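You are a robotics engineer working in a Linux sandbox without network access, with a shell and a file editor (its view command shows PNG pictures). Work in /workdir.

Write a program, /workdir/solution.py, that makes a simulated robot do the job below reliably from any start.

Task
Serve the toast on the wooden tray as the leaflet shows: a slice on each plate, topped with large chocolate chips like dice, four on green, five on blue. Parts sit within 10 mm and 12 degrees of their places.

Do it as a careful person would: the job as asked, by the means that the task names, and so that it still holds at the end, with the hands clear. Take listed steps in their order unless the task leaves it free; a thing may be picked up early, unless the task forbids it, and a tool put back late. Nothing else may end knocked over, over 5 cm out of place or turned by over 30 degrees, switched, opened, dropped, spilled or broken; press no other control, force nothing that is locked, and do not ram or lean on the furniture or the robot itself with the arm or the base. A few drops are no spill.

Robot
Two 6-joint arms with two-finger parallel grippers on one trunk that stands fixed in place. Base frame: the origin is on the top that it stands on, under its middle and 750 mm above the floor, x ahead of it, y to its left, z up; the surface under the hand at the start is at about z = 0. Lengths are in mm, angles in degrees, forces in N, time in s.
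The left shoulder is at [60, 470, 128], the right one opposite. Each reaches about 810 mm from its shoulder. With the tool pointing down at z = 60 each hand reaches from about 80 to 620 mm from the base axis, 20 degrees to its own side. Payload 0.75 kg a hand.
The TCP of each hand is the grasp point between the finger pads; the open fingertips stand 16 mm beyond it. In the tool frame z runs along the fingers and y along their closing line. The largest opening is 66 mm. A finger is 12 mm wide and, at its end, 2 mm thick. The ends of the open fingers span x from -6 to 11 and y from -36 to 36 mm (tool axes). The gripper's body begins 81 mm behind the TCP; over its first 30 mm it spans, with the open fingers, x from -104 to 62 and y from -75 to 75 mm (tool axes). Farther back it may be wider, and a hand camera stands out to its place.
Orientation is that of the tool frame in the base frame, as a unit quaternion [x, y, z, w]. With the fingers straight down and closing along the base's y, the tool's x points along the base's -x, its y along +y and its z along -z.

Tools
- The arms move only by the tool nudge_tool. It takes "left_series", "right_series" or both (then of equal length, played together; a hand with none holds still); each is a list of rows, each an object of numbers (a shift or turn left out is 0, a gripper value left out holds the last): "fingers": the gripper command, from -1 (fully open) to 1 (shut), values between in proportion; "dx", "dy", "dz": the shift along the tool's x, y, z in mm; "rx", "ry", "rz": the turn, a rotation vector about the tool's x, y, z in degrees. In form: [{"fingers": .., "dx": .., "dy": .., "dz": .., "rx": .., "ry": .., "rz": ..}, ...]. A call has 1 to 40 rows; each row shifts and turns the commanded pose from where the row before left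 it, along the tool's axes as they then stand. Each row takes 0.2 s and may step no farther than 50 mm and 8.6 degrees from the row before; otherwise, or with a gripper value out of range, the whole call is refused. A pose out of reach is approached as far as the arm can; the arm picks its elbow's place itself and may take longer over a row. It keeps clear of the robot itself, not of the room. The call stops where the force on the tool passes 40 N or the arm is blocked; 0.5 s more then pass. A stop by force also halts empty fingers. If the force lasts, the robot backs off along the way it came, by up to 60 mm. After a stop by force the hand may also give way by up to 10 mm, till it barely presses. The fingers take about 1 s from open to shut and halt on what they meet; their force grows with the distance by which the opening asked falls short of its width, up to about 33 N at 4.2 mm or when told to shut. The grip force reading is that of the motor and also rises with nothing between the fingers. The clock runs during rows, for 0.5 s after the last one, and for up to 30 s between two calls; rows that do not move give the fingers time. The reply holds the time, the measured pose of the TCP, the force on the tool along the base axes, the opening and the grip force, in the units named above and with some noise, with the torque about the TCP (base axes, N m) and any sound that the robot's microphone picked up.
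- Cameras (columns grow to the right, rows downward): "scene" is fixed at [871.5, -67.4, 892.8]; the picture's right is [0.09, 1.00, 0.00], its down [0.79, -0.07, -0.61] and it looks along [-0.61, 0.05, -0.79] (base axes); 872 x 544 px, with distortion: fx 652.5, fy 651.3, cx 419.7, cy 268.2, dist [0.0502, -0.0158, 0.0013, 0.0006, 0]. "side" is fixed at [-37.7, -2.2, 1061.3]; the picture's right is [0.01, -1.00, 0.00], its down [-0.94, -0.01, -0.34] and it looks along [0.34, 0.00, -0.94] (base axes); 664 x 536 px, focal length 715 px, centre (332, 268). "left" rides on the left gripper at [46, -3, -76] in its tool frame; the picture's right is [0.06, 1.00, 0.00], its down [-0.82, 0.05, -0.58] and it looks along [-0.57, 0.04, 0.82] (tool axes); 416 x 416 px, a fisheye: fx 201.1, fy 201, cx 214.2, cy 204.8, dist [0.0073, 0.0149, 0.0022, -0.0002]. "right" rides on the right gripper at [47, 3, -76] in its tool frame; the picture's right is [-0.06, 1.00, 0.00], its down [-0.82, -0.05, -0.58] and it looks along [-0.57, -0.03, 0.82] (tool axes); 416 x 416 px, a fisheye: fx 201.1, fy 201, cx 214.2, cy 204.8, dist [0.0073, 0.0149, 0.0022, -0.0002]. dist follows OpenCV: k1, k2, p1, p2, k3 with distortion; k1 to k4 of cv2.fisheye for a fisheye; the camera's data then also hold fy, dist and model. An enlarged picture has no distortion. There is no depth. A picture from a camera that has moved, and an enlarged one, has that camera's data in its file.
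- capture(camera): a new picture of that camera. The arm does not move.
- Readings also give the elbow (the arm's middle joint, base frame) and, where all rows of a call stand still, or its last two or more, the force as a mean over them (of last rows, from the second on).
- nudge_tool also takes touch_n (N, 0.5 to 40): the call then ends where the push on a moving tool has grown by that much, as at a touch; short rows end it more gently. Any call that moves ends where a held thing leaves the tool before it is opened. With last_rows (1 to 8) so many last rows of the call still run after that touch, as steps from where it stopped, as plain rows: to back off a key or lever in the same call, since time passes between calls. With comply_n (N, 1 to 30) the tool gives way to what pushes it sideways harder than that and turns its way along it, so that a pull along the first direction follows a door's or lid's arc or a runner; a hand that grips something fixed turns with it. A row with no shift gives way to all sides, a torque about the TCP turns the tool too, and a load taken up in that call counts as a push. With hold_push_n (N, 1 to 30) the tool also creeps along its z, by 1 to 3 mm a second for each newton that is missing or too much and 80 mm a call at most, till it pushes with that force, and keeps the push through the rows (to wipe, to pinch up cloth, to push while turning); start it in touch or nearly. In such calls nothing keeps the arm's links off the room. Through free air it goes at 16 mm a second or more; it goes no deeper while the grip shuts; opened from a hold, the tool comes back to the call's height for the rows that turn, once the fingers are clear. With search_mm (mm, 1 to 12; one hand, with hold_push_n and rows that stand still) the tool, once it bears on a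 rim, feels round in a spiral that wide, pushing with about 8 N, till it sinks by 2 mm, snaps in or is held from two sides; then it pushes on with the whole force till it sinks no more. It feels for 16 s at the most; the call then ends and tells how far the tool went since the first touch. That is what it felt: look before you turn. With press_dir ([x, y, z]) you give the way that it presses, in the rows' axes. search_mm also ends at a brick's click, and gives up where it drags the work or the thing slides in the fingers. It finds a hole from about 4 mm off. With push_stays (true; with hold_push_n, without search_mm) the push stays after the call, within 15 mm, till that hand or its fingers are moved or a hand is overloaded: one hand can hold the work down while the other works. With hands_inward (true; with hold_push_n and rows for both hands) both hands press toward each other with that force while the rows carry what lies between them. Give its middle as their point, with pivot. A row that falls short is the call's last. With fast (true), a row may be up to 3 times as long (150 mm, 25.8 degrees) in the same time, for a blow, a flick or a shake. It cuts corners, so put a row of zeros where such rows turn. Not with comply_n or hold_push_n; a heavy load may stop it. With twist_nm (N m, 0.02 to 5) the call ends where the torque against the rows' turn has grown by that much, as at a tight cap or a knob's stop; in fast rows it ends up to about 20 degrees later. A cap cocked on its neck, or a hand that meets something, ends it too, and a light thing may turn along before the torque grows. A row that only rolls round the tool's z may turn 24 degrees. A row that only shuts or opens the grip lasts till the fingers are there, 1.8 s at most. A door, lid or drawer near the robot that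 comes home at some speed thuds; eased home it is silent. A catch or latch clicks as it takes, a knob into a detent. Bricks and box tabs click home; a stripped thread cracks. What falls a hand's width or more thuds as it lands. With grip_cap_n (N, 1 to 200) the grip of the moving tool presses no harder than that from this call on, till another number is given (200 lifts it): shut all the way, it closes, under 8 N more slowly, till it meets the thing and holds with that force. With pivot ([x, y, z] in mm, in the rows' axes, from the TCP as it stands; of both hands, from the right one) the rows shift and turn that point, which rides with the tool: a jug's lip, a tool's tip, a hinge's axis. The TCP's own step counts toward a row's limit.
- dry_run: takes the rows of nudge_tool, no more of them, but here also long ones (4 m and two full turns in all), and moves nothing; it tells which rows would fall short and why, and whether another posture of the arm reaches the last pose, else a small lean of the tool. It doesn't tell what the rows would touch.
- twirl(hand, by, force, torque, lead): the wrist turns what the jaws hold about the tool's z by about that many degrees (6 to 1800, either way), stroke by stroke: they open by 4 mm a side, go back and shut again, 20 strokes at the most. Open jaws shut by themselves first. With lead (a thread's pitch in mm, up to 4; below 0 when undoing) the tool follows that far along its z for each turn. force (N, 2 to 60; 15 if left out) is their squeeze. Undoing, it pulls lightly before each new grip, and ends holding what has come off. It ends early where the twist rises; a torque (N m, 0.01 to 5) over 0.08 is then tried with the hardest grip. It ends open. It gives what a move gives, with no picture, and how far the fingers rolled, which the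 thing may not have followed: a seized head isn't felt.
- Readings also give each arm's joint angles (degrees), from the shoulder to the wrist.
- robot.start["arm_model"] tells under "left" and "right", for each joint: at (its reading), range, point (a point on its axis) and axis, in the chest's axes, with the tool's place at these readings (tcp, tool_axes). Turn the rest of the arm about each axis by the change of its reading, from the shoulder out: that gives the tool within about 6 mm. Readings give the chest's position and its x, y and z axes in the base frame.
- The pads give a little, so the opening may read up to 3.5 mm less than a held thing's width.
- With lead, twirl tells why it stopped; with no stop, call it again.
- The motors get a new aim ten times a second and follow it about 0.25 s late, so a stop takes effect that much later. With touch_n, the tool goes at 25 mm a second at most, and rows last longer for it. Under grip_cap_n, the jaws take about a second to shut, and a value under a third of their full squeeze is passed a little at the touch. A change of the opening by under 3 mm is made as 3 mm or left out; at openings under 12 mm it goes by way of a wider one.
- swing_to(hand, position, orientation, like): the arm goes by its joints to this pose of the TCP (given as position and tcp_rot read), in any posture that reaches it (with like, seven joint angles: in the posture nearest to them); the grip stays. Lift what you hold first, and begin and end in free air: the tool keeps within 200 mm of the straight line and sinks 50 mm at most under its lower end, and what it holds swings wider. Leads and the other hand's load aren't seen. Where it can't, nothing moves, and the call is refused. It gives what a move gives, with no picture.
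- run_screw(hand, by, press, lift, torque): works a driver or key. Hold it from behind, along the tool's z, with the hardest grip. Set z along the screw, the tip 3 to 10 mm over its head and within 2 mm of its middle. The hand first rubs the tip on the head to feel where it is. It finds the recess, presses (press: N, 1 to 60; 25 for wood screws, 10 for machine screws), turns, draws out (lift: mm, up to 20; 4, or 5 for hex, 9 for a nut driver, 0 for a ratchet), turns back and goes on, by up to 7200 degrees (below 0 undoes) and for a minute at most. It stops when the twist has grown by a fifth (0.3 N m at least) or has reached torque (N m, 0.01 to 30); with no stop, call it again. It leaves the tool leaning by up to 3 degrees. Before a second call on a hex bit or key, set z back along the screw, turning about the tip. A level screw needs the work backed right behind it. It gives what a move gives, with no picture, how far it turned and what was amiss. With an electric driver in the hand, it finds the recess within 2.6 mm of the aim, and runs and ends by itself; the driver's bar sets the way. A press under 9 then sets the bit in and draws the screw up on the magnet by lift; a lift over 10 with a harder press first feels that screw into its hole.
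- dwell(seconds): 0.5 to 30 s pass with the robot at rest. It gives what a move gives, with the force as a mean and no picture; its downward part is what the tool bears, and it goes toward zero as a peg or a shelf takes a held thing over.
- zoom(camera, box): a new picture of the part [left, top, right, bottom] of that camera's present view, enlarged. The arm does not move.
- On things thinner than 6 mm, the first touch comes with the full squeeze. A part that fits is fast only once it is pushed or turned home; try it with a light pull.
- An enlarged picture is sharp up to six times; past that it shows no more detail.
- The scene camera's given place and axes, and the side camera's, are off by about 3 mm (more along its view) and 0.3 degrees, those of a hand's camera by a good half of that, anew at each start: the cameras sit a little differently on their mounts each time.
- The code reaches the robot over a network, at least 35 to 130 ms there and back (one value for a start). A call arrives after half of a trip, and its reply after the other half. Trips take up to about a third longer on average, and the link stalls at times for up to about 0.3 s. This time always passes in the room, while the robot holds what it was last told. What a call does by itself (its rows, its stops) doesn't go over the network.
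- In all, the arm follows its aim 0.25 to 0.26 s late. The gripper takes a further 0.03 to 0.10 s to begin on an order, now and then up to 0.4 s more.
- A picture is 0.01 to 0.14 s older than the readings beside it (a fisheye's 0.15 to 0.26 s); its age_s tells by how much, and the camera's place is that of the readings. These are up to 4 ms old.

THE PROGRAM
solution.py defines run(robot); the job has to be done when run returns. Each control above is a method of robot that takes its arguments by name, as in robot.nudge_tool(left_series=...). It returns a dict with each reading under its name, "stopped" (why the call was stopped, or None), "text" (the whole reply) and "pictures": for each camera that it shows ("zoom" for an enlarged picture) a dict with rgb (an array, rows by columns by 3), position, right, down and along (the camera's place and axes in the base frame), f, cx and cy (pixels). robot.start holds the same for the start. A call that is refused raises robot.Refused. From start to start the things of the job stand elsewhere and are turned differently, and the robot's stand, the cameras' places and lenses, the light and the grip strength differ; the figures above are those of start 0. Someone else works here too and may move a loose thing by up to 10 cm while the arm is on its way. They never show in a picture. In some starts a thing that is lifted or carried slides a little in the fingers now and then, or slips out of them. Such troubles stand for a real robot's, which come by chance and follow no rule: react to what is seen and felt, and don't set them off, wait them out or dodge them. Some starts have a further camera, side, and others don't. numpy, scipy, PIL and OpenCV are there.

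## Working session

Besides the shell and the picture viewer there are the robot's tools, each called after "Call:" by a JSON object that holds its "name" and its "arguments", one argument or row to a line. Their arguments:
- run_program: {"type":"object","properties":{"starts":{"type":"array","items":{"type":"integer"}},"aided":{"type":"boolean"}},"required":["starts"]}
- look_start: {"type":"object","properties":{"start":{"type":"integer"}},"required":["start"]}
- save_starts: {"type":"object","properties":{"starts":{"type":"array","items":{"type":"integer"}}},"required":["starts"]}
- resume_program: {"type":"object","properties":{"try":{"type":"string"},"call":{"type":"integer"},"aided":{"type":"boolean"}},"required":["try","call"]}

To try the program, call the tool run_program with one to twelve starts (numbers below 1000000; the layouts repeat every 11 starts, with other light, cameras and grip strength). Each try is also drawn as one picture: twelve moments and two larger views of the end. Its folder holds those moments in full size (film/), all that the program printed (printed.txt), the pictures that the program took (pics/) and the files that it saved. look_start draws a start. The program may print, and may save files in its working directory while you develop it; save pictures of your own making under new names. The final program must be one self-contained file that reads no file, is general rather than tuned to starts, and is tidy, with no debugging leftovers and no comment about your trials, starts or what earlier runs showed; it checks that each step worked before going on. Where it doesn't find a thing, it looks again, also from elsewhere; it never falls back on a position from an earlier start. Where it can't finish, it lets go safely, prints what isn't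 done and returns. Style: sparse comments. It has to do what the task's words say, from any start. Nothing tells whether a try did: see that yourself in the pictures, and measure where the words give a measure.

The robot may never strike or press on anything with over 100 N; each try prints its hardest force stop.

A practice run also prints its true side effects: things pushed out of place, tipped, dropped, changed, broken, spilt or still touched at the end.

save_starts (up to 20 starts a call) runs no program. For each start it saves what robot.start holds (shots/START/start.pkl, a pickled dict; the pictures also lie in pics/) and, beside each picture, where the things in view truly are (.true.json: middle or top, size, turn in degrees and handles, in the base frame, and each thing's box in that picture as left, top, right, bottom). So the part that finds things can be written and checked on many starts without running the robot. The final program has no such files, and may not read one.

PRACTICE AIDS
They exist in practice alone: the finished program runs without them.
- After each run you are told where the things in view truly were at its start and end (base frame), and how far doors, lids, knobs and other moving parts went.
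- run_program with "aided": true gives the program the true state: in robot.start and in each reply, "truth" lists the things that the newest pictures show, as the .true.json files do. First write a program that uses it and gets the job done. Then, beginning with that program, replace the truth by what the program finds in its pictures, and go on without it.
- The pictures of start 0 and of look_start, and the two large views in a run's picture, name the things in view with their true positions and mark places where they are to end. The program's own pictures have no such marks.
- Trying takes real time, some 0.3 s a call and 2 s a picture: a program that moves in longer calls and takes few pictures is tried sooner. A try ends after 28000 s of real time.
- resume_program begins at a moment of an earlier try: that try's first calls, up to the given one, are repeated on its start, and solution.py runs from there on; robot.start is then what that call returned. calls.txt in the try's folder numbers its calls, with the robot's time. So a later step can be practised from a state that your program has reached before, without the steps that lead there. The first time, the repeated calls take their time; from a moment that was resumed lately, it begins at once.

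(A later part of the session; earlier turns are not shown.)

View /workdir/runs/059_start84/film.png

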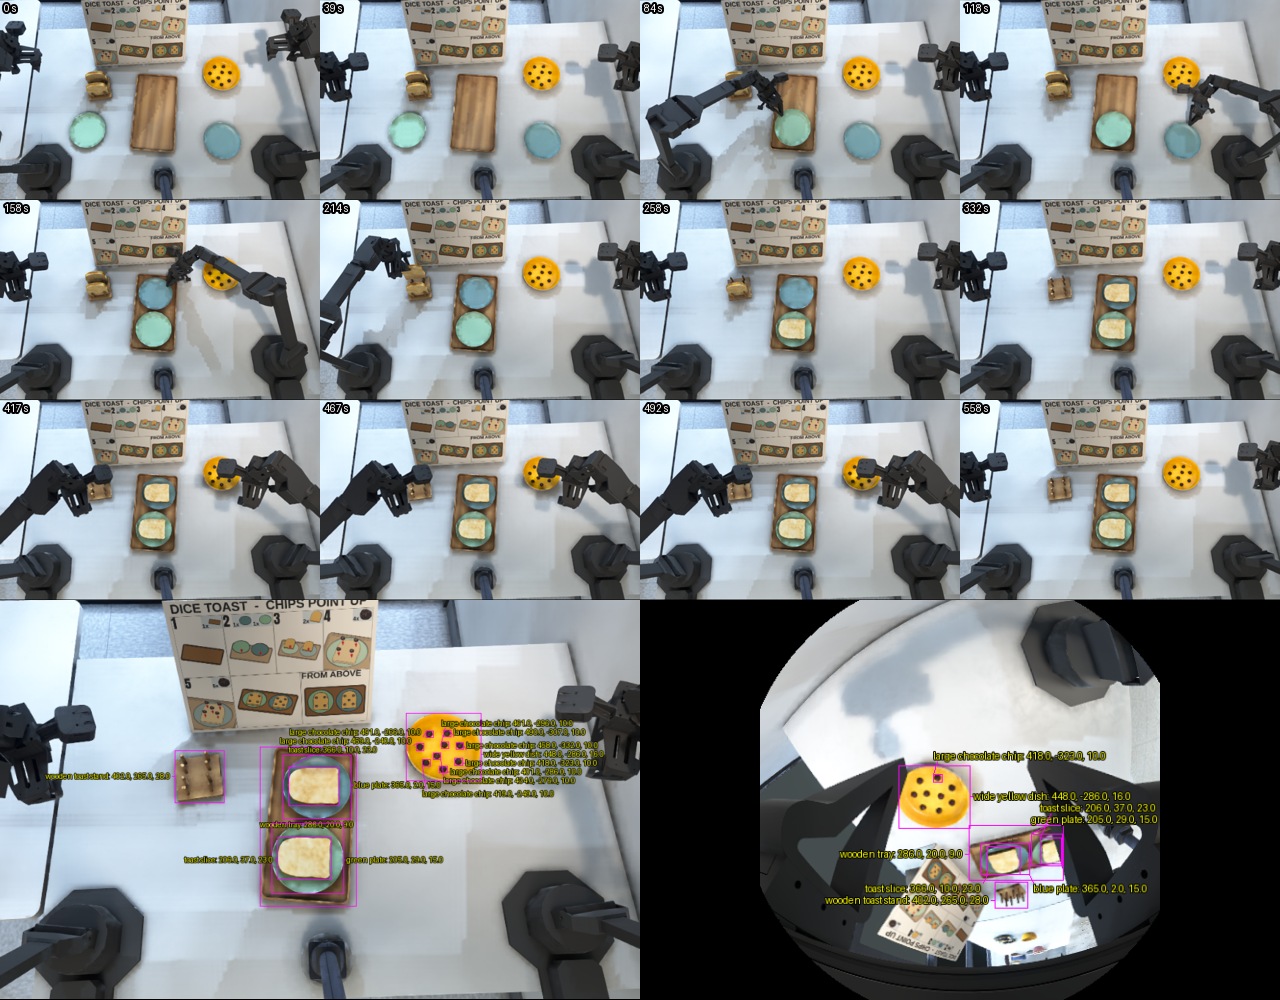

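```bash
cd /workdir && cat dev/lays.py; python3 dev/lays.py 050,056 2>&1 | tail -60
```

```text
"""laying statistics from aided logs"""
exec(open('/workdir/dev/load.py').read())
R=[]
for f in sorted(sum((glob.glob(f'/workdir/runs/{p}*/log.pkl') for p in sys.argv[1].split(',')),[])):
    L=pickle.load(open(f,'rb'))['log']; last={}; pend=None; T={}
    for i,(n,k,r) in enumerate(L):
        if not isinstance(r,dict): continue
        if r.get('pictures') and r.get('truth'):
            T=r['truth']
            get=lambda key,p:min((t for t in T if key in t['name']),key=lambda t:norm(np.subtract(t['centre'],p)),default=None)
            if pend:
                side,tool,sl,pl,tr,j=pend; s2,p2=get('slice',pl['centre']),get(pl['name'],0); pend=None
                if not s2 or not p2: continue
                ax=tr['yaw']+90*round((bearing(np.subtract(pl['centre'],sl['centre']))-tr['yaw'])/90); H=Rz(-ax)
                kind='side' if abs(wrap(2*(ax-tr['yaw'])))<90 else 'end '
                F=max(norm(x[2][side+'_wrist_force']) for x in L[j:j+5] if isinstance(x[2],dict))
                R.append((kind,abs(wrap(bearing(tool[:,2])-ax)),f"{f.split('/')[-2].replace('_start','/')} {side[0]} h{wrap(bearing(tool[:,2])-ax):.0f} t{min(sl['tilt'],180-sl['tilt'])} pl{apply(H,np.subtract(p2['centre'],pl['centre']))[:2].round()} sl{apply(H,np.subtract(s2['centre'],p2['centre']))[:2].round()} y{wrap(2*(s2['yaw']-tr['yaw']))/2:.0f} F{F:.0f}".replace('.','')))
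        if n=='nudge_tool':
            for side in('left','right'):
                rows=k.get(side+'_series')
                if rows and abs(rows[0].get('fingers',9)-(1-44/66))<1e-6 and len(rows)==2 and T:
                    tool=move(*r[side+'_position']); tool[:3,:3]=Rotation.from_quat(r[side+'_tcp_rot']).as_matrix()
                    sl=get('slice',tool[:3,3]); pl=sl and get('plate',sl['centre']); tr=get('tray',0)
                    if sl and pl and tr: pend=(side,tool,sl,pl,tr,i)
R.sort()
for kind in('side','end '):
    print(kind); X=[r[2] for r in R if r[0]==kind]
    for i in range(0,len(X),3): print(' | '.join(X[i:i+3]))
side
056/55 l h-165 t38 pl[-1 -1] sl[-8  3] y7 F8 | 056/132 l h-166 t38 pl[-1  0] sl[-9  4] y9 F7 | 056/55 l h174 t37 pl[-1  0] sl[-3 -5] y-6 F5
050/54 l h-174 t37 pl[-1  0] sl[-4 -1] y-2 F3 | 056/132 l h175 t37 pl[0 0] sl[-10  -3] y-9 F5 | 050/54 l h176 t38 pl[0 0] sl[2 6] y1 F8
056/109 l h176 t46 pl[0 0] sl[-2  2] y4 F6 | 056/187 l h176 t37 pl[-1  0] sl[-6 -3] y-6 F6 | 056/143 l h177 t37 pl[0 0] sl[-5  2] y4 F5
056/143 l h178 t37 pl[0 0] sl[-8 -4] y-5 F2 | 056/109 l h-179 t45 pl[-1  1] sl[10 -5] y0 F5
end 
050/56 l h-133 t54 pl[-1 -1] sl[4 0] y0 F7 | 050/64 l h-140 t46 pl[-25   5] sl[-35   9] y-18 F6 | 050/63 l h-140 t45 pl[0 0] sl[3 1] y2 F6
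056/140 l h-141 t45 pl[0 0] sl[8 2] y0 F6 | 056/64 l h-141 t45 pl[0 0] sl[8 1] y1 F7 | 050/56 l h-150 t53 pl[0 0] sl[ 6 -0] y-1 F5
050/63 l h-157 t45 pl[-1  0] sl[ 6 -1] y-3 F5 | 050/61 l h157 t45 pl[-3  0] sl[7 1] y2 F5 | 056/168 l h157 t53 pl[0 0] sl[ 6 -0] y1 F5
056/140 l h-157 t45 pl[-1  0] sl[11  0] y-1 F5 | 050/64 l h-159 t45 pl[-8 -1] sl[ 6 -5] y-17 F4 | 050/59 l h159 t53 pl[-6 -2] sl[ 2 -6] y-15 F6
056/64 l h-159 t46 pl[-1  0] sl[9 0] y0 F5 | 050/62 l h159 t45 pl[-1 -0] sl[1 0] y1 F5 | 050/57 l h160 t45 pl[-2 -0] sl[4 0] y1 F5
050/58 l h161 t53 pl[-3  0] sl[ 2 -0] y-1 F5 | 050/60 l h162 t37 pl[-1 -0] sl[7 1] y1 F5 | 050/61 l h162 t37 pl[-3  0] sl[7 1] y0 F7
056/168 l h-175 t53 pl[-2  0] sl[ 9 -4] y-1 F6 | 050/59 l h-177 t53 pl[-2 -1] sl[ 4 -2] y-9 F7 | 050/58 l h-178 t53 pl[-1  0] sl[-1  0] y2 F6
050/57 l h-178 t45 pl[-2  1] sl[ 4 -4] y0 F6 | 050/62 l h178 t37 pl[0 0] sl[ 5 -3] y-3 F6 | 050/60 l h-179 t37 pl[-1 -0] sl[7 3] y4 F7
```

```bash
cd /workdir && cat src/20_things.py src/50_scene.py
```

```text
# The things

TRAY_FLOOR = 5.0
PLATE_RADIUS = 75.0
PLATE_RIM = 17.0
SLICE_ON_PLATE = 18.0
SLICE_THICKNESS = 12.0
SLICE_SIDE = np.array([(0, 57.4), (16, 55.3), (27, 49.6), (34.5, 42), (39, 30), (42.5, 10),
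                       (43, -43), (42, -49), (37.5, -52.6)])
SLICE_OUTLINE = np.vstack([SLICE_SIDE, SLICE_SIDE[:0:-1] * [-1, 1]])
SLICE_IN_RACK = [move(x, 0, 64.6) @ Rz(90) @ Rx(90) for x in (-26, 26)]
BOARD = Rz(-90) @ Rx(60)
# Strips across the leaflet: how far up, from where and to where.
BOARD_PRINTED = [(42, 62, 192), (92, 62, 192), (62, -85, 35), (92, -80, 40), (195, -190, -112)]
BOARD_BLANK = [(15, -90, 205), (125, -90, 50), (125, -205, -145), (150, -205, 95),
               (240, -205, 205)]

# The leaflet's plan: plates along the tray, chips about a slice's middle.
PLATE_PLACES = {'green': -81.0, 'blue': 81.0}
CORNERS = [(-24, 27), (24, 27), (-24, -27), (24, -27)]
CHIP_PLACES = {'green': CORNERS, 'blue': [(0, 0)] + CORNERS}

RESTING = np.array([1, 1, 0, 0, 0, 0.5])
LEVEL = np.array([0, 0, 0.3, 0.15, 0.15, 0])
ASKEW = np.array([0, 0, 6, 5, 5, 0])


def solid(pose, half, radius=0.0):
    """A box about the pose whose upright edges are rounded."""
    return pose, np.array(half, float), radius


def disc(radius, z):
    points = grid(np.arange(-radius, radius + 1, 5), np.arange(-radius, radius + 1, 5), [z])
    return points[norm(points[:, :2]) <= radius]


def within(outline, point):
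    return cv2.pointPolygonTest(cv2.convexHull(np.float32(outline[:, :2])), point[:2], False) > 0


class Thing(Frame):
    hulls = ()
    solids = ()
    marks = None
    yaws = (0,)
    symmetric = False
    colour = 'wood'
    rank = 0
    floor = 0.0
    contrast = 0.68
    lies_on = ()
    play = LEVEL + 10 * RESTING

    def __init__(self, belief, name):
        super().__init__(belief, np.eye(4), np.zeros(6))
        self.name = name
        self.known = self.handled = False
        self.hues = []
        self.chips = []
        self.toppled = []
        self.tried = []

    def shapes(self):
        return self.hulls

    def template(self):
        """Groups of points that show the thing's colour (1) or do not (-1)."""
        return [(self.marks, 1)]

    def ground(self, spot):
        return np.r_[spot, self.floor]

    def corners(self, pose):
        return apply(pose, self.hulls[0][::3])

    def held(self):
        return isinstance(self.parent, Arm)

    def sure(self):
        return self.known and np.sqrt(self.belief.P.diagonal()[self.index[:2]].max()) < 4.5


class Tray(Thing):
    hulls = [np.vstack([rounded(172.5, 92.5, 15, 15.5), rounded(169.5, 89.5, 12, 0)])]
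    solids = [solid(move(0, y, 8.5), (172.5, 3.5, 8.5)) for y in (-89, 89)]
    solids += [solid(move(x, 0, 8.5), (3.5, 92.5, 8.5)) for x in (-169, 169)]
    marks = grid(np.arange(-170, 171, 5), np.arange(-90, 91, 5), [10])
    yaws = range(-88, 90, 4)
    floor = TRAY_FLOOR
    contrast = 0.42


class Plate(Thing):
    hulls = [np.vstack([ring(PLATE_RADIUS, 17.5), ring(50, 0)])]
    solids = [solid(move(z=9.5), (75, 75, 9.5), 75)]
    marks = disc(75, 15)
    symmetric = True
    colour = 'glaze'
    rank = 1
    floor = 15.0
    lies_on = (Tray,)
    play = np.array([10, 10, 1, 1, 1, 0])

    def ground(self, spot):
        return np.r_[spot, 8 + 13 * (norm(spot) / PLATE_RADIUS) ** 2.4]


class Dish(Thing):
    hulls = [np.vstack([ring(82, 30), ring(68, 3)])]
    solids = [solid(move(z=15.5), (83, 83, 15.5), 83)]
    marks = disc(80, 25)
    symmetric = True
    colour = 'yellow'
    rank = 1
    floor = 4.2
    play = LEVEL + [10, 10, 0, 0, 0, 0]

    def ground(self, spot):
        return np.r_[spot, self.floor + max(0, norm(spot) - 66)]


class Slice(Thing):
    hulls = [np.array([(x, y, z) for x, y in SLICE_OUTLINE for z in (-5.5, 5.5)])]
    solids = [solid(move(y=2.4), (43, 55, 6), 6)]
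    marks = np.array([point for point in disc(70, 5) if within(SLICE_OUTLINE, point)])
    yaws = range(0, 360, 10)
    colour = 'toast'
    rank = 2
    floor = SLICE_THICKNESS / 2
    lies_on = (Tray, Plate)
    play = np.array([8, 8, 2, 3, 3, 6])


class Chip(Thing):
    hulls = [np.vstack([ring(7, 0, 16), ring(7.3, 3.5, 16), ring(5.2, 7.4, 16), [(0, 0, 10.5)]])]
    lies = [np.eye(4)] + [Rz(heading) @ Ry(121) for heading in range(0, 360, 15)]


class Table(Thing):
    hulls = [grid((-50, 680), (-560, 560), [0])]
    rank = -1
    contrast = 0.42

    def sure(self):
        return True


class Rack(Thing):
    hulls = [grid((-50, 50), (-50, 50), (0, 12))]
    solids = [solid(move(z=27.5), (50, 50, 27.5))]
    yaws = range(-90, 90, 6)
    rank = 3
    slices = ()

    def filled(self):
        return [s for s in self.slices if s.parent is self]

    def shapes(self):
        return self.hulls + [apply(s.rest, s.hulls[0]) for s in self.filled()]

    def template(self):
        faces = Slice.marks[Slice.marks[:, 1] % 25 == 0] * [1, 1, 0]
        base = grid(range(-45, 46, 10), range(-45, 46, 10), [10])
        return [(np.vstack([base] + [apply(s.rest, faces) for s in self.filled()]), 1)]


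class Leaflet(Thing):
    hulls = [apply(BOARD, grid((-210, 210), (0, 305), (0, -3)))]
    solids = [solid(BOARD @ move(0, 152, -50), (210, 155, 50))]
    yaws = range(-15, 16, 3)
    colour = 'print'
    rank = 4

    def template(self):
        return [(apply(BOARD, [(u, v, 0) for v, a, b in strips for u in range(a, b, 5)]), sign)
                for strips, sign in ((BOARD_PRINTED, 1), (BOARD_BLANK, -1))]


# What is where

class Scene:
    def __init__(self, robot):
        self.robot = robot
        self.belief = belief = Belief()
        self.left, self.right = self.arms = [Arm(robot, belief, s) for s in ('left', 'right')]
        self.fixed = [Camera(belief, name, camera_pose(picture), [2, 2, 4, .25, .25, .25])
                      for name, picture in robot.start['pictures'].items()
                      if name in ('scene', 'side')]
        self.tray = Tray(belief, 'tray')
        self.plates = {name: Plate(belief, name + ' plate') for name in PLATE_PLACES}
        self.dish = Dish(belief, 'dish')
        self.leaflet = Leaflet(belief, 'leaflet')
        self.rack = Rack(belief, 'rack')
        self.rack.slices = [Slice(belief, 'slice') for _ in SLICE_IN_RACK]
        for toast, pose in zip(self.rack.slices, SLICE_IN_RACK):
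            toast.put(pose, np.zeros(6), self.rack)
        self.things = [self.tray, self.dish, *self.plates.values(), self.leaflet, self.rack,
                       *self.rack.slices]
        self.table = Table(belief, 'table')
        self.chip = Chip(belief, 'chip')

    def other(self, arm):
        return self.left if arm is self.right else self.right

    def present(self):
        return [t for t in self.things if t.known or t.parent is self.rack and self.rack.known]

    def view(self, camera):
        time.sleep(0.25)
        picture = self.robot.capture(camera=camera.name)['pictures'][camera.name]
        if camera.parent:
            camera.parent.adopt(camera_pose(picture) @ inv(camera.parent.mount))
        view = View(camera, picture)
        if self.tray.known:
            plates = [plate for plate in self.plates.values() if plate.known]
            view.on_tray = np.float32(view.cover(self.bodies(view, [self.tray]), 0))
            view.bare_tray = view.on_tray > view.cover(self.bodies(view, plates), 0)
        return view

    def bodies(self, view, things):
        return [apply(inv(view.camera.at()) @ t.at(), hull) for t in things for hull in t.shapes()]

    def robot_mask(self, view, margin=3):
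        into = inv(view.camera.at())
        bodies = [apply(into, stand) for stand in STANDS]
        for arm in self.arms:
            if arm is view.camera.parent:
                fingers = finger_pair(arm.opening, (0, 88)) + [grid((-30, 30), (-75, 75), (-81, -70))]
                bodies += [apply(into @ arm.at(), body) for body in fingers]
            else:
                bodies += [apply(into @ T, grid(*zip(*box))) for T, box in arm.boxes()]
        return view.cover(bodies, margin)

    def unhidden(self, view, hidden_by):
        return view.inside > (view.cover(self.bodies(view, hidden_by), 4) | self.robot_mask(view))

    def usable(self, view, hidden_by):
        return np.float32(self.unhidden(view, hidden_by) & (view.bright > 35))

    def over(self, thing):
        return [t for t in self.things if t.known and t is not thing
                and (t.held(), t.rank) >= (thing.held(), thing.rank)]

    def beside(self, thing):
        return [t for t in self.things
                if t.known and t is not thing and not isinstance(t, thing.lies_on)]

    def sight_fingers(self, view):
        """The fingertips tell how the camera sits on its mount."""
        arm = view.camera.parent
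        tips = Thing(self.belief, 'fingertips')
        tips.hulls, tips.colour = finger_pair(arm.opening, (0, 60)), 'dark'
        tips.put(arm.at(), np.zeros(6), arm)
        into = inv(view.camera.at()) @ arm.at()
        roots = view.cover([apply(into, f) for f in finger_pair(arm.opening, (50, 88))], 10)
        self.measure(view, tips, np.float32(view.inside > roots))

    def measure(self, view, thing, usable=None):
        """Fit a thing's outline: True if it is borne out, False if not, None if out of sight."""
        belief, camera = self.belief, view.camera
        states = camera.states() | thing.states()

        def miss(x):
            return untwist(inv(pose) @ inv(camera.at(x)) @ thing.at(x))

        pose = inv(camera.at()) @ thing.at()
        spread = belief.spread(miss, states)[1] + np.diag(np.square([2, 2, 2, .7, .7, .7]))
        if usable is None:
            usable = self.usable(view, self.over(thing))
        fit = fit_outline(view, thing, pose, spread, usable)
        if fit.count < 25:
            return None
        if fit.support < 0.85 and not thing.held():
            fit = self.refit(view, thing, fit, spread, usable)
        if fit.support < 0.55:
            return False if fit.support < 0.35 else None
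        pose = fit.pose
        if belief.surprise(miss, states, fit.information) > 30:
            belief.loosen(thing.index, np.full(6, 10) if thing.held() else thing.play)
            if camera.parent:
                belief.loosen(camera.parent.drift, 2 * DRIFT)
            if belief.surprise(miss, states, fit.information) > 40:
                if not thing.handled:
                    return None
                belief.loosen(thing.index, 2 * (thing.play + ASKEW))
        belief.fuse(miss, states, fit.information)
        if isinstance(thing, Plate):
            pixels = view.pixels(apply(pose, thing.marks[::10]))[None]
            hues = sample(view.green + view.warm, pixels)[sample(usable, pixels) > 0.99]
            thing.hues += hues.tolist()
        return True

    def refit(self, view, thing, fit, spread, usable):
        """Try again with more leeway, and then wherever nearby the thing may have been moved to."""
        free = self.usable(view, self.beside(thing))
        moved, score = search(thing, [view], [free], thing.at(), 50 if thing.parent else 130)
        for pose in [thing.at()] * int(fit.support < 0.55) + [moved] * int(score > 0.3):
            other = fit_outline(view, thing, inv(view.camera.at()) @ pose,
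                                spread + np.diag(np.square(thing.play / 2 + ASKEW / 4)), usable)
            better = other.support * other.count > max(40, 1.1 * fit.support * fit.count)
            if better and other.support > max(0.75, fit.support + 0.12):
                thing.put(pose, thing.play, thing.parent)
                return other
        return fit

    def likeliest(self, thing, guesses, sigma, views):
        """Of guesses at a thing's pose, the fit that the views bear out best, and how well."""
        usable = [self.usable(view, self.over(thing)) for view in views]
        results = []
        for pose in guesses:
            fits = [fit_outline(view, thing, inv(view.camera.at()) @ pose, np.diag(np.square(sigma)), mask)
                    for view, mask in zip(views, usable)]
            credit = [(fit.support - 0.7) * fit.count for fit in fits]
            i = np.argmax(credit)
            results.append((views[i].camera.at() @ fits[i].pose, sum(credit)))
        return max(results, key=lambda result: result[1])

    def in_plane(self, toast, plane, reach, sigma, views):
        """The likeliest pose of a slice that has slid and rolled within its plane."""
        usable = [self.usable(view, self.over(toast)) for view in views]
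        slid = search(toast, views, usable, move(y=-10), reach, plane)[0]
        guesses = [plane] + [slid @ Rz(roll) for roll in range(0, 360, 30)]
        return self.likeliest(toast, guesses, sigma, views)

    def back_in_rack(self, toast, views):
        """A slice that slips out as it is lifted stands in its slot again, or rolls along it."""
        slot = self.rack.at() @ SLICE_IN_RACK[self.rack.slices.index(toast)]
        pose, credit = self.in_plane(toast, slot, (150, 25), [8, 4, 2, 1, 1, 6], views)
        if credit > 8:
            toast.put(pose, np.zeros(6), self.rack)
        return toast.parent is self.rack

    def swung(self, toast):
        """See how a slice sits between the fingers, and tell whether that has changed much."""
        arm, before, sigma = toast.parent, toast.at(), [5, 5, 3, 1.5, 1.5, 6]
        views = [self.view(c) for c in (arm.camera, *self.fixed, self.other(arm).camera)]
        pose, credit = self.in_plane(toast, before, 65, sigma, views)
        off = inv(before) @ pose
        if credit < self.likeliest(toast, [before], sigma, views)[1] + 15:
            off = move()
        toast.put(before @ move(*off[:2, 3]) @ Rz(bearing(off[:, 0])), [4, 4, 1, 1.5, 1.5, 4], arm)
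        for view in views:
            self.measure_all(view)
        return norm(untwist(off)) > 8

    def find(self, thing, views):
        """Search the views for a thing, anywhere on the table or, once handled, on others."""
        if thing in self.rack.slices and self.back_in_rack(thing, views):
            return True
        if thing is self.leaflet:
            views = [view for view in views if not view.camera.opposite()]
        usable = [self.usable(view, self.beside(thing)) for view in views]
        pose, score = max((search(thing, views, usable, move(290, 0, height), (390, 560))
                           for height in ((6, 16, 26) if thing.handled else (0,))),
                          key=lambda result: result[1])
        if score > 0.45:
            play = thing.play + ASKEW * thing.handled
            if thing in self.rack.slices:
                turned = [pose @ Rz(yaw) for yaw in range(0, 360, 30)]
                pose = self.likeliest(thing, turned, play, views)[0]
            thing.put(pose, play)
            verdicts = [thing is self.leaflet or self.measure(view, thing) for view in views]
            thing.known = verdicts.count(True) > verdicts.count(False)
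        return thing.known

    def chips_in(self, view, surface):
        """The chips that a view shows on a surface, and a test of what it shows at all."""
        outline, into = surface.hulls[0], inv(view.camera.at()) @ surface.at()
        low, high = outline.min(0)[:2] - 12, outline.max(0)[:2] + 12
        axes = *map(np.arange, low, high), [surface.floor + 4]
        pixels = view.pixels(apply(into, grid(*axes))).reshape(len(axes[0]), -1, 2)
        clear = self.unhidden(view, [t for t in self.over(surface) if t.rank >= Rack.rank])
        shown = cv2.erode(sample(np.float32(clear), pixels), round_kernel(15)) > 0.99
        shown &= sample(view.cover(self.bodies(view, self.over(surface)), 0), pixels) == 0

        def in_sight(chip):
            steep = unit(inv(into)[:3, 3] - chip)[2] > 0.55
            return steep and within(outline, chip) and shown[tuple(np.int32(chip[:2] - low))]

        # Unlike a shadow, chocolate lacks green.
        green = sample(np.minimum(view.green, 0.25), pixels)
        spots = dark_spots(np.log(sample(view.bright, pixels) + 8) + 2.5 * green, surface.contrast)
        if surface in (self.tray, self.table):
            green = cv2.blur(green, (7, 7))
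            spots = [spot for spot in spots if green[tuple(np.int32(spot))] < -0.012]
        return list(filter(in_sight, (surface.ground(low + spot) for spot in spots))), in_sight

    def sight_chips(self, view, surface):
        found, in_sight = self.chips_in(view, surface)
        surface.chips = found + [chip for chip in surface.chips if not in_sight(chip)
                                 and all(norm(chip - other) > 15 for other in found)]

    def sight_strays(self, views, surface):
        """From afar, a chip counts only if most of the views that show its place agree."""
        sightings = [self.chips_in(view, surface) for view in views]
        spots = [chip for found, _ in sightings for chip in found]
        surface.chips = []
        for spot in spots:
            same = [other for other in spots if norm(other - spot) < 12]
            chances = sum(bool(in_sight(spot)) for _, in_sight in sightings)
            if len(same) > max(1, chances / 2) and all(norm(spot - c) > 15 for c in surface.chips):
                surface.chips.append(np.mean(same, 0))

    def measure_all(self, view):
        return {t: self.measure(view, t) for t in self.things if t.known and t is not self.leaflet}

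    def look(self, camera):
        view = self.view(camera)
        return view, self.measure_all(view)
```

```bash
cd /workdir && sed -n 45,253p src/40_arm.py; grep -n "def rim_touch" -A8 src_029/65_grips.py
```

```text
    """Out of reach they come out beyond the limits."""
    pose = inv(base) @ pose
    wrist = pose[:3, 3] - HAND * pose[:3, 2]
    c = (wrist @ wrist - UPPER_ARM ** 2 - FOREARM ** 2) / (2 * UPPER_ARM * FOREARM)
    elbow = math.acos(min(1.0, max(-1.0, c)))
    lean = 90 - bearing((norm(wrist[:2]), wrist[2]))
    lean -= bearing((UPPER_ARM + FOREARM * math.cos(elbow), FOREARM * math.sin(elbow)))
    elbow = math.degrees(elbow)
    M = inv(Rz(bearing(wrist)) @ Ry(lean + elbow)) @ pose
    return np.array([bearing(wrist), lean - BEND, elbow + BEND,
                     bearing(M[:, 2]), tilt(M), bearing((-M[2, 0], M[2, 1]))])


def torques(q):
    """What an arm's own weight puts on each joint, in N m."""
    upper, fore, tool = link_poses(np.eye(4), q)
    elbow, wrist = fore[:3, 3], tool[:3, 3] - HAND * tool[:3, 2]
    hand = 0.9 * 90 * tool[:3, 2]
    lower = hand + 1.3 * (wrist - elbow)
    whole = lower + 2.1 * elbow
    pitch = (fore @ Rz(q[3]))[:3, 1]
    pairs = (whole, upper[:3, 1]), (lower, upper[:3, 1]), (hand, fore[:3, 2]), (hand, pitch)
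    return 0.0098 * np.array([0] + [m[0] * a[1] - m[1] * a[0] for m, a in pairs] + [0])


class Arm:
    """Joint angles are those of a plain six-joint arm with the wrist bent one way only.

    Readings and commands refer to the nominal base, true poses to the shoulder as it is believed.
    """

    def __init__(self, robot, belief, side):
        self.robot, self.belief, self.side = robot, belief, side
        self.sign = 1 if side == 'left' else -1
        self.base = move(60, 470 * self.sign, 128)
        self.shoulder = Frame(belief, self.base, [4.5, 4.5, 2, 0.4, 0.4, 0])
        self.offset = belief.add([1.2, 1, 0.6, 3.5, 2, 2.5])
        self.sag = belief.add([0, 0.1, 0.1, 0.3, 0.3, 0])
        self.drift = belief.add(DRIFT)
        self.load, self.grip = None, None
        self.q = None
        self.read(robot.start)
        self.lost()
        picture = robot.start['pictures'][side]
        self.mount = inv(self.nominal(self.q)) @ camera_pose(picture)
        self.camera = Camera(belief, side, self.at() @ self.mount, [1, 1, 2, .2, .2, .2], self)

    def nominal(self, q):
        return link_poses(self.base, q)[2]

    def links(self, q, x=None):
        return link_poses(self.shoulder.at(x), q)

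    def joints(self, pose):
        return joint_angles(self.shoulder.at(), pose)

    def error(self, x, weight):
        return x[self.offset] + x[self.drift] + x[self.sag] * weight

    def angles(self, x=None):
        return self.q + self.error(self.belief.x if x is None else x, self.weight)

    def at(self, x=None):
        return self.links(self.angles(x), x)[2]

    def states(self):
        return set(np.r_[self.offset, self.sag[1:5], self.drift]) | self.shoulder.states()

    def boxes(self):
        upper, fore, tool = self.links(self.angles())
        half = self.opening / 2 + 15
        boxes = [SHOULDER_BOX, *LINK_BOXES, *HAND_BOXES, ((-20, -half, -81), (25, half, 16))]
        return list(zip([upper, upper, fore] + [tool] * 5, boxes))

    def read(self, reply):
        pose = move(*reply[self.side + '_position'])
        pose[:3, :3] = Rotation.from_quat(reply[self.side + '_tcp_rot']).as_matrix()
        self.opening = reply[self.side + '_opening']
        self.squeeze = reply[self.side + '_gripper_force']
        self.force = np.array(reply[self.side + '_wrist_force'])
        self.adopt(pose)

    def adopt(self, reading):
        q = joint_angles(self.base, reading)
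        if self.q is not None:
            self.belief.fade(self.drift, math.exp(-norm(wrap(q - self.q)) / 70), DRIFT)
        self.q, self.weight = q, torques(q)

    def lag(self, q, way):
        """How far the command has to lead the joints against sag and friction."""
        load = torques(q)[1]
        sag = np.array([0, -0.2 - 0.13 * load, -0.35, 0, -0.15, 0])
        return sag + way * [0.15, 0.13 + 0.083 * abs(load), 0.4, 0.1, 0.25, 0.1]

    def lost(self):
        """After a stop, the robot's commanded pose is known only roughly."""
        self.way, self.bias = np.zeros(6), np.zeros(6)
        self.aim = self.nominal(self.q + self.lag(self.q, self.way))
        self.synced = False

    def sync(self):
        if not self.synced:
            orientation = Rotation.from_matrix(self.aim[:3, :3]).as_quat().tolist()
            try:
                self.read(self.robot.swing_to(hand=self.side, position=self.aim[:3, 3].tolist(),
                                              orientation=orientation))
                self.synced = True
            except self.robot.Refused:
                pass

    def order(self, rows, **options):
        reply = self.robot.nudge_tool(**{self.side + '_series': rows}, **options)
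        self.read(reply)
        reason = reply['stopped'] or 'out of reach' in reply['text'] and 'the arm has fallen short'
        if reason:
            self.lost()
        return reason

    def send(self, rows):
        for i in range(0, len(rows), 40):
            if reason := self.order(rows[i:i + 40]):
                raise Trouble(reason)

    def rows_to(self, aim):
        count = 1 + int(max(norm(untwist(inv(self.aim) @ aim).reshape(2, 3)) / [45, 8]))
        rows = []
        for left in range(count, 0, -1):
            step = untwist(inv(self.aim) @ aim) / left
            rows.append(dict(zip(('dx', 'dy', 'dz', 'rx', 'ry', 'rz'), step.tolist())))
            self.aim = self.aim @ twist(step)
        return rows

    def follow(self, path, opening=None):
        """Go through true joint angles, one row each."""
        rows, last = [], self.q
        for angles in path:
            wanted = angles - self.error(self.belief.x, torques(angles))
            self.way = np.clip(self.way + (wanted - last) / 0.08, -1, 1)
            rows += self.rows_to(self.nominal(wanted + self.lag(wanted, self.way) + self.bias))
            last = wanted
        if opening is not None:
            rows[0]['fingers'] = 1 - 2 * opening / FULLY_OPEN
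        self.send(rows + [STILL])
        if norm(untwist(inv(self.nominal(last)) @ self.nominal(self.q))) > 35:
            self.lost()
            raise Trouble(f'the {self.side} arm has not got where it was sent')
        self.bias = np.clip(self.bias + 0.8 * (last - self.q), -2, 2)

    def line(self, start, end, step):
        """Joint angles along a straight move that eases in and out."""
        shift, spin = end[:3, 3] - start[:3, 3], untwist(inv(start) @ end)[3:]
        count = 1 + int(1.3 * max(norm(shift), 5 * norm(spin)) / step)
        return [self.joints(move(*t * shift) @ start @ twist(np.r_[0, 0, 0, t * spin]))
                for t in eased(count)]

    def slide(self, pose, step=12, opening=None):
        self.follow(self.line(self.at(), pose, step), opening)

    def settle(self, pose, within=0.8):
        for _ in range(4):
            gap = (self.at() - pose)[:3, 3]
            if norm(gap) < within or self.force @ unit(gap) > 10:
                break
            self.slide(pose)

    def arrive(self, pose, within=0.8):
        """Stop a little short first, so that friction is met the same way at the end."""
        gap = self.at()[:3, 3] - pose[:3, 3]
        if norm(gap) > 9:
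            self.slide(move(*6 * unit(gap)) @ pose)
        self.slide(pose)
        self.settle(pose, within)

    def lower(self, pose):
        """Come down to a pose on a hard floor, or to the floor if that is met first."""
        for _ in range(3):
            self.slide(pose)
            if self.at()[2, 3] < pose[2, 3] + 1 or self.force[2] > 3.5:
                break
        self.relax()

    def relax(self):
        """Stop leaning on whatever the hand has met."""
        for _ in range(3):
            if norm(self.force) < 4:
                break
            aim = move(*at_most(2, self.force / 4)) @ self.aim
            self.bias += joint_angles(self.base, aim) - joint_angles(self.base, self.aim)
            self.send(self.rows_to(aim) + [STILL])

    def fingers(self, opening, force=None):
        options = {'grip_cap_n': force} if force else {}
        self.order([{'fingers': 1 - 2 * opening / FULLY_OPEN}, STILL], **options)

    def hold(self):
        """The force on what is between the fingers, once it has come to rest."""
        forces = []
        while len(forces) < 3 or np.ptp(forces[-3:]) > 2 and len(forces) < 10:
            self.order([STILL])
            forces.append(self.squeeze if self.opening > 1 else 0)
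        return np.mean(forces[-3:])

    def holding(self):
        return self.opening > 1 and (self.squeeze > 1 or self.hold() > 0.5)


def eased(count):
    t = np.arange(1, count + 1) / count
    return t - 0.4 * np.sin(2 * np.pi * t) / (2 * np.pi)
57:def rim_touch(side, lean, roll):
58-    """Both open fingertips against a plate's rim, just above the tray's wall."""
59-    outward = Rz(side)[:3, 1]
60-    middle = (math.sqrt(PLATE_RADIUS ** 2 - (FULLY_OPEN / 2) ** 2) + 6) * outward + [0, 0, 14]
61-    return aimed(middle, bearing(-outward), lean, roll) @ move(*-TIP), outward
62-
63-
64-def laying(grip, slope):
65-    """Tool poses that lay a slice down at the origin.
```

```bash
cd /workdir && grep -n "def search" -A62 src/30_vision.py; sed -n '/^class Frame/,$p' src/10_geometry.py; sed -n 80,120p dev/talk.py; cat dev/xswing.py
```

```text
220:def search(thing, views, usable, near, reach, frame=move()):
221-    """The pose near another, level in the frame, whose marks fit the views' colours best."""
222-    cell, rim, height = 5.0, 45, near[2, 3]
223-    spans = np.broadcast_to(reach, 2) + rim * cell
224-    xs, ys = (np.arange(c - span, c + span, cell) for c, span in zip(near[:2, 3], spans))
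225-    plane = grid(xs, ys, [height])
226-    maps = [np.dstack([v.evidence(thing.colour) * u, u]) for v, u in zip(views, usable)]
227-
228-    @functools.cache
229-    def layer(level):
230-        total = 0
231-        for view, image in zip(views, maps):
232-            points = apply(inv(view.camera.at()) @ frame, plane + [0, 0, level])
233-            total = total + sample(image, view.pixels(points).reshape(len(xs), len(ys), 2))
234-        return total[..., 0] / np.maximum(total[..., 1], 1)
235-
236-    def agreement(marks):
237-        cells, levels = np.int32(np.round(marks[:, :2] / cell)), np.round(marks[:, 2])
238-        size, total = abs(cells).max(), 0
239-        for level in np.unique(levels):
240-            kernel = np.zeros((2 * size + 1,) * 2, np.float32)
241-            np.add.at(kernel, tuple(cells[levels == level].T + size), 1 / len(marks))
242-            total = total + cv2.filter2D(layer(level), -1, kernel)
243-        return total[rim:-rim, rim:-rim]
244-
245-    best, pose = -np.inf, None
246-    for yaw in np.add(thing.yaws, bearing(near[:, 0])):
247-        score = np.min([sign * agreement(apply(Rz(yaw), m)) for m, sign in thing.template()], 0)
248-        if score.max() > best:
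249-            i, j = np.unravel_index(score.argmax(), score.shape)
250-            best, pose = score.max(), move(xs[i + rim], ys[j + rim], height) @ Rz(yaw)
251-    return frame @ pose, best
252-
253-
254-def round_kernel(size):
255-    return cv2.getStructuringElement(cv2.MORPH_ELLIPSE, (size, size))
256-
257-
258-def dark_spots(shade, contrast):
259-    """The middles of chip-sized dark spots in a map of log lightness with 1 mm cells."""
260-    shade, core = np.pad(shade, 14, 'edge'), round_kernel(15)
261-    inner, smooth = cv2.filter2D(shade, -1, core / core.sum()), cv2.blur(shade, (3, 3))
262-    steps = np.int32(np.round(ring(13, 0, 12)[:, :2]))
263-    around = np.sort([np.roll(smooth, step, (0, 1)) for step in steps], 0)[3]
264-    depth = np.minimum(cv2.morphologyEx(shade, cv2.MORPH_BLACKHAT, round_kernel(25)), 0.7)
265-    filled = cv2.filter2D(depth, -1, core / core.sum())
266-    peaks = (filled == cv2.dilate(filled, round_kernel(9))) & (around - inner > contrast)
267-    cells, spots = [], []
268-    for cell in sorted(np.argwhere(peaks[14:-14, 14:-14]) + 14, key=lambda c: -filled[tuple(c)]):
269-        if all(norm(cell - other) > 9 for other in cells):
270-            cells.append(cell)
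271-    for i, j in cells:
272-        dark = np.argwhere(shade[i - 11:i + 12, j - 11:j + 12] < (around[i, j] + inner[i, j]) / 2)
273-        dark += [i - 11, j - 11]
274-        nearest = norm(dark[:, None] - cells).min(1)
275-        spots.append(dark[norm(dark - [i, j]) <= np.minimum(nearest, 11)].mean(0) - 14)
276-    return spots
277-
278-
279-def chip_misfits(view, pose):
280-    """How badly the outline of a chip at this pose in the camera's frame fits each way to lie."""
281-    rays, steps = ring(1, 0, 32), np.arange(0, 13, 0.25)
282-    points = apply(pose @ move(z=4), (rays[:, None] * steps[:, None]).reshape(-1, 3))
class Frame:
    """An uncertain pose that rides on a parent: the room (None), an arm or another frame."""

    def __init__(self, belief, pose, sigma, parent=None):
        self.belief = belief
        self.index = belief.add(np.zeros(6))
        self.put(pose, sigma, parent)

    def put(self, pose, sigma, parent=None):
        self.parent = parent
        self.rest = inv(parent.at()) @ pose if parent else pose
        self.belief.fade(self.index, 0, sigma)

    def at(self, x=None):
        x = self.belief.x if x is None else x
        pose = self.rest @ twist(x[self.index])
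        return self.parent.at(x) @ pose if self.parent else pose

    def states(self):
        return set(self.index) | (self.parent.states() if self.parent else set())
    th = list(th.values()); get = lambda k, p: min((t for t in th if k in t['name']), key=lambda t: norm(np.subtract(t['centre'], p)))
    if not th: return
    tr = get('tray', 0); yaw = tr['yaw'] + 180 * (abs(wrap(tr['yaw'] - bearing(s.plate_place('blue')[:, 0]))) > 90); out = []
    for n, u in PLATE_PLACES.items():
        P = move(*tr['centre'][:2]) @ Rz(yaw) @ move(u); p = get(n, 0); t = get('slice', apply(P, (0, 0, 23)))
        ty = t['yaw'] + 180 * (t['tilt'] > 90); S = move(*t['centre'][:2]) @ Rz(ty) @ move(y=-2.7)
        cs = [(get('chip', apply(S, (*q, 35))), q) for q in CHIP_PLACES[n]]
        d = lambda t, T, q=(0, 0): norm(apply(inv(T), t['centre'])[:2] - q)
        out.append(f"plate {d(p, P):.1f} slice {d(t, P, (0, 2.7)):.1f}/{d(p, S):.1f} y{wrap(ty - yaw):.0f} z{t['centre'][2]:.0f} chips {max(d(c, P, q) for c, q in cs):.1f}/{max(d(c, S, q) for c, q in cs):.1f} t{max(c['tilt'] for c, q in cs)}")
    print('END', ' | '.join(out))

def _swung(s, r, t):
    u = true_of(s.robot, 'slice', t.at()[:3, 3])
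    note(f"S{int(r)} e{norm(apply(t.at(), (0, 2.4, 0)) - u['centre']):.0f}" if u else f'S{int(r)}', end=' ')
_wrap(Scene, 'swung', after=_swung)

_rng = np.random.default_rng(int(time.time() * 1000) % 100000)
_pinch0, _lift0 = Hands.pinch, Hands.lift
def _pinch(s, arm, t, *a, **k):
    if isinstance(t, Slice) and t.parent is s.rack:
        s.fake = inv(arm.at()) @ t.at(); g = inv(s.fake); side = -bearing(-g[:, 2]) + 90; roll = 0 if (g[:3, 1] @ face_grip(side, 0)[:3, 1]) > 0 else 180
        room = Room(s, arm, SLICE_OPENING, without=[t])
        for _ in range(200):
            a2 = face_grip(side + _rng.uniform(-40, 40), roll) @ move(z=-_rng.uniform(0, 7)); w = _rng.choice([-1, 1]) * _rng.uniform(0, 30)
            pose = t.at() @ about(apply(a2, PINCH), [0, 0, w]) @ a2
            if room.ease(pose, up(pose, 60)) > .1 and norm(untwist(inv(arm.at()) @ pose)) > 25: break
        else: pose = arm.at()
        print('SWING', untwist(inv(pose @ s.fake) @ t.at()).round()[[0, 1, 5]]); arm.slide(back(arm.at(), 25)); arm.slide(back(pose, 25)); s.see(arm.camera); arm.arrive(pose, 1)
        s.real = inv(arm.at()) @ t.at()
    return _pinch0(s, arm, t, *a, **k)
def _lift(s, arm, h):
    if isinstance(arm.load, Slice) and getattr(s, 'fake', None) is not None: arm.load.put(arm.at() @ s.fake, [2, 2, 1, 2, 2, 2], arm); s.fake = None
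    return _lift0(s, arm, h)
Hands.pinch, Hands.lift = _pinch, _lift
CHIP_PLACES = {'green': [], 'blue': []}; Job.check_slices = lambda s: None; run = _run0
```

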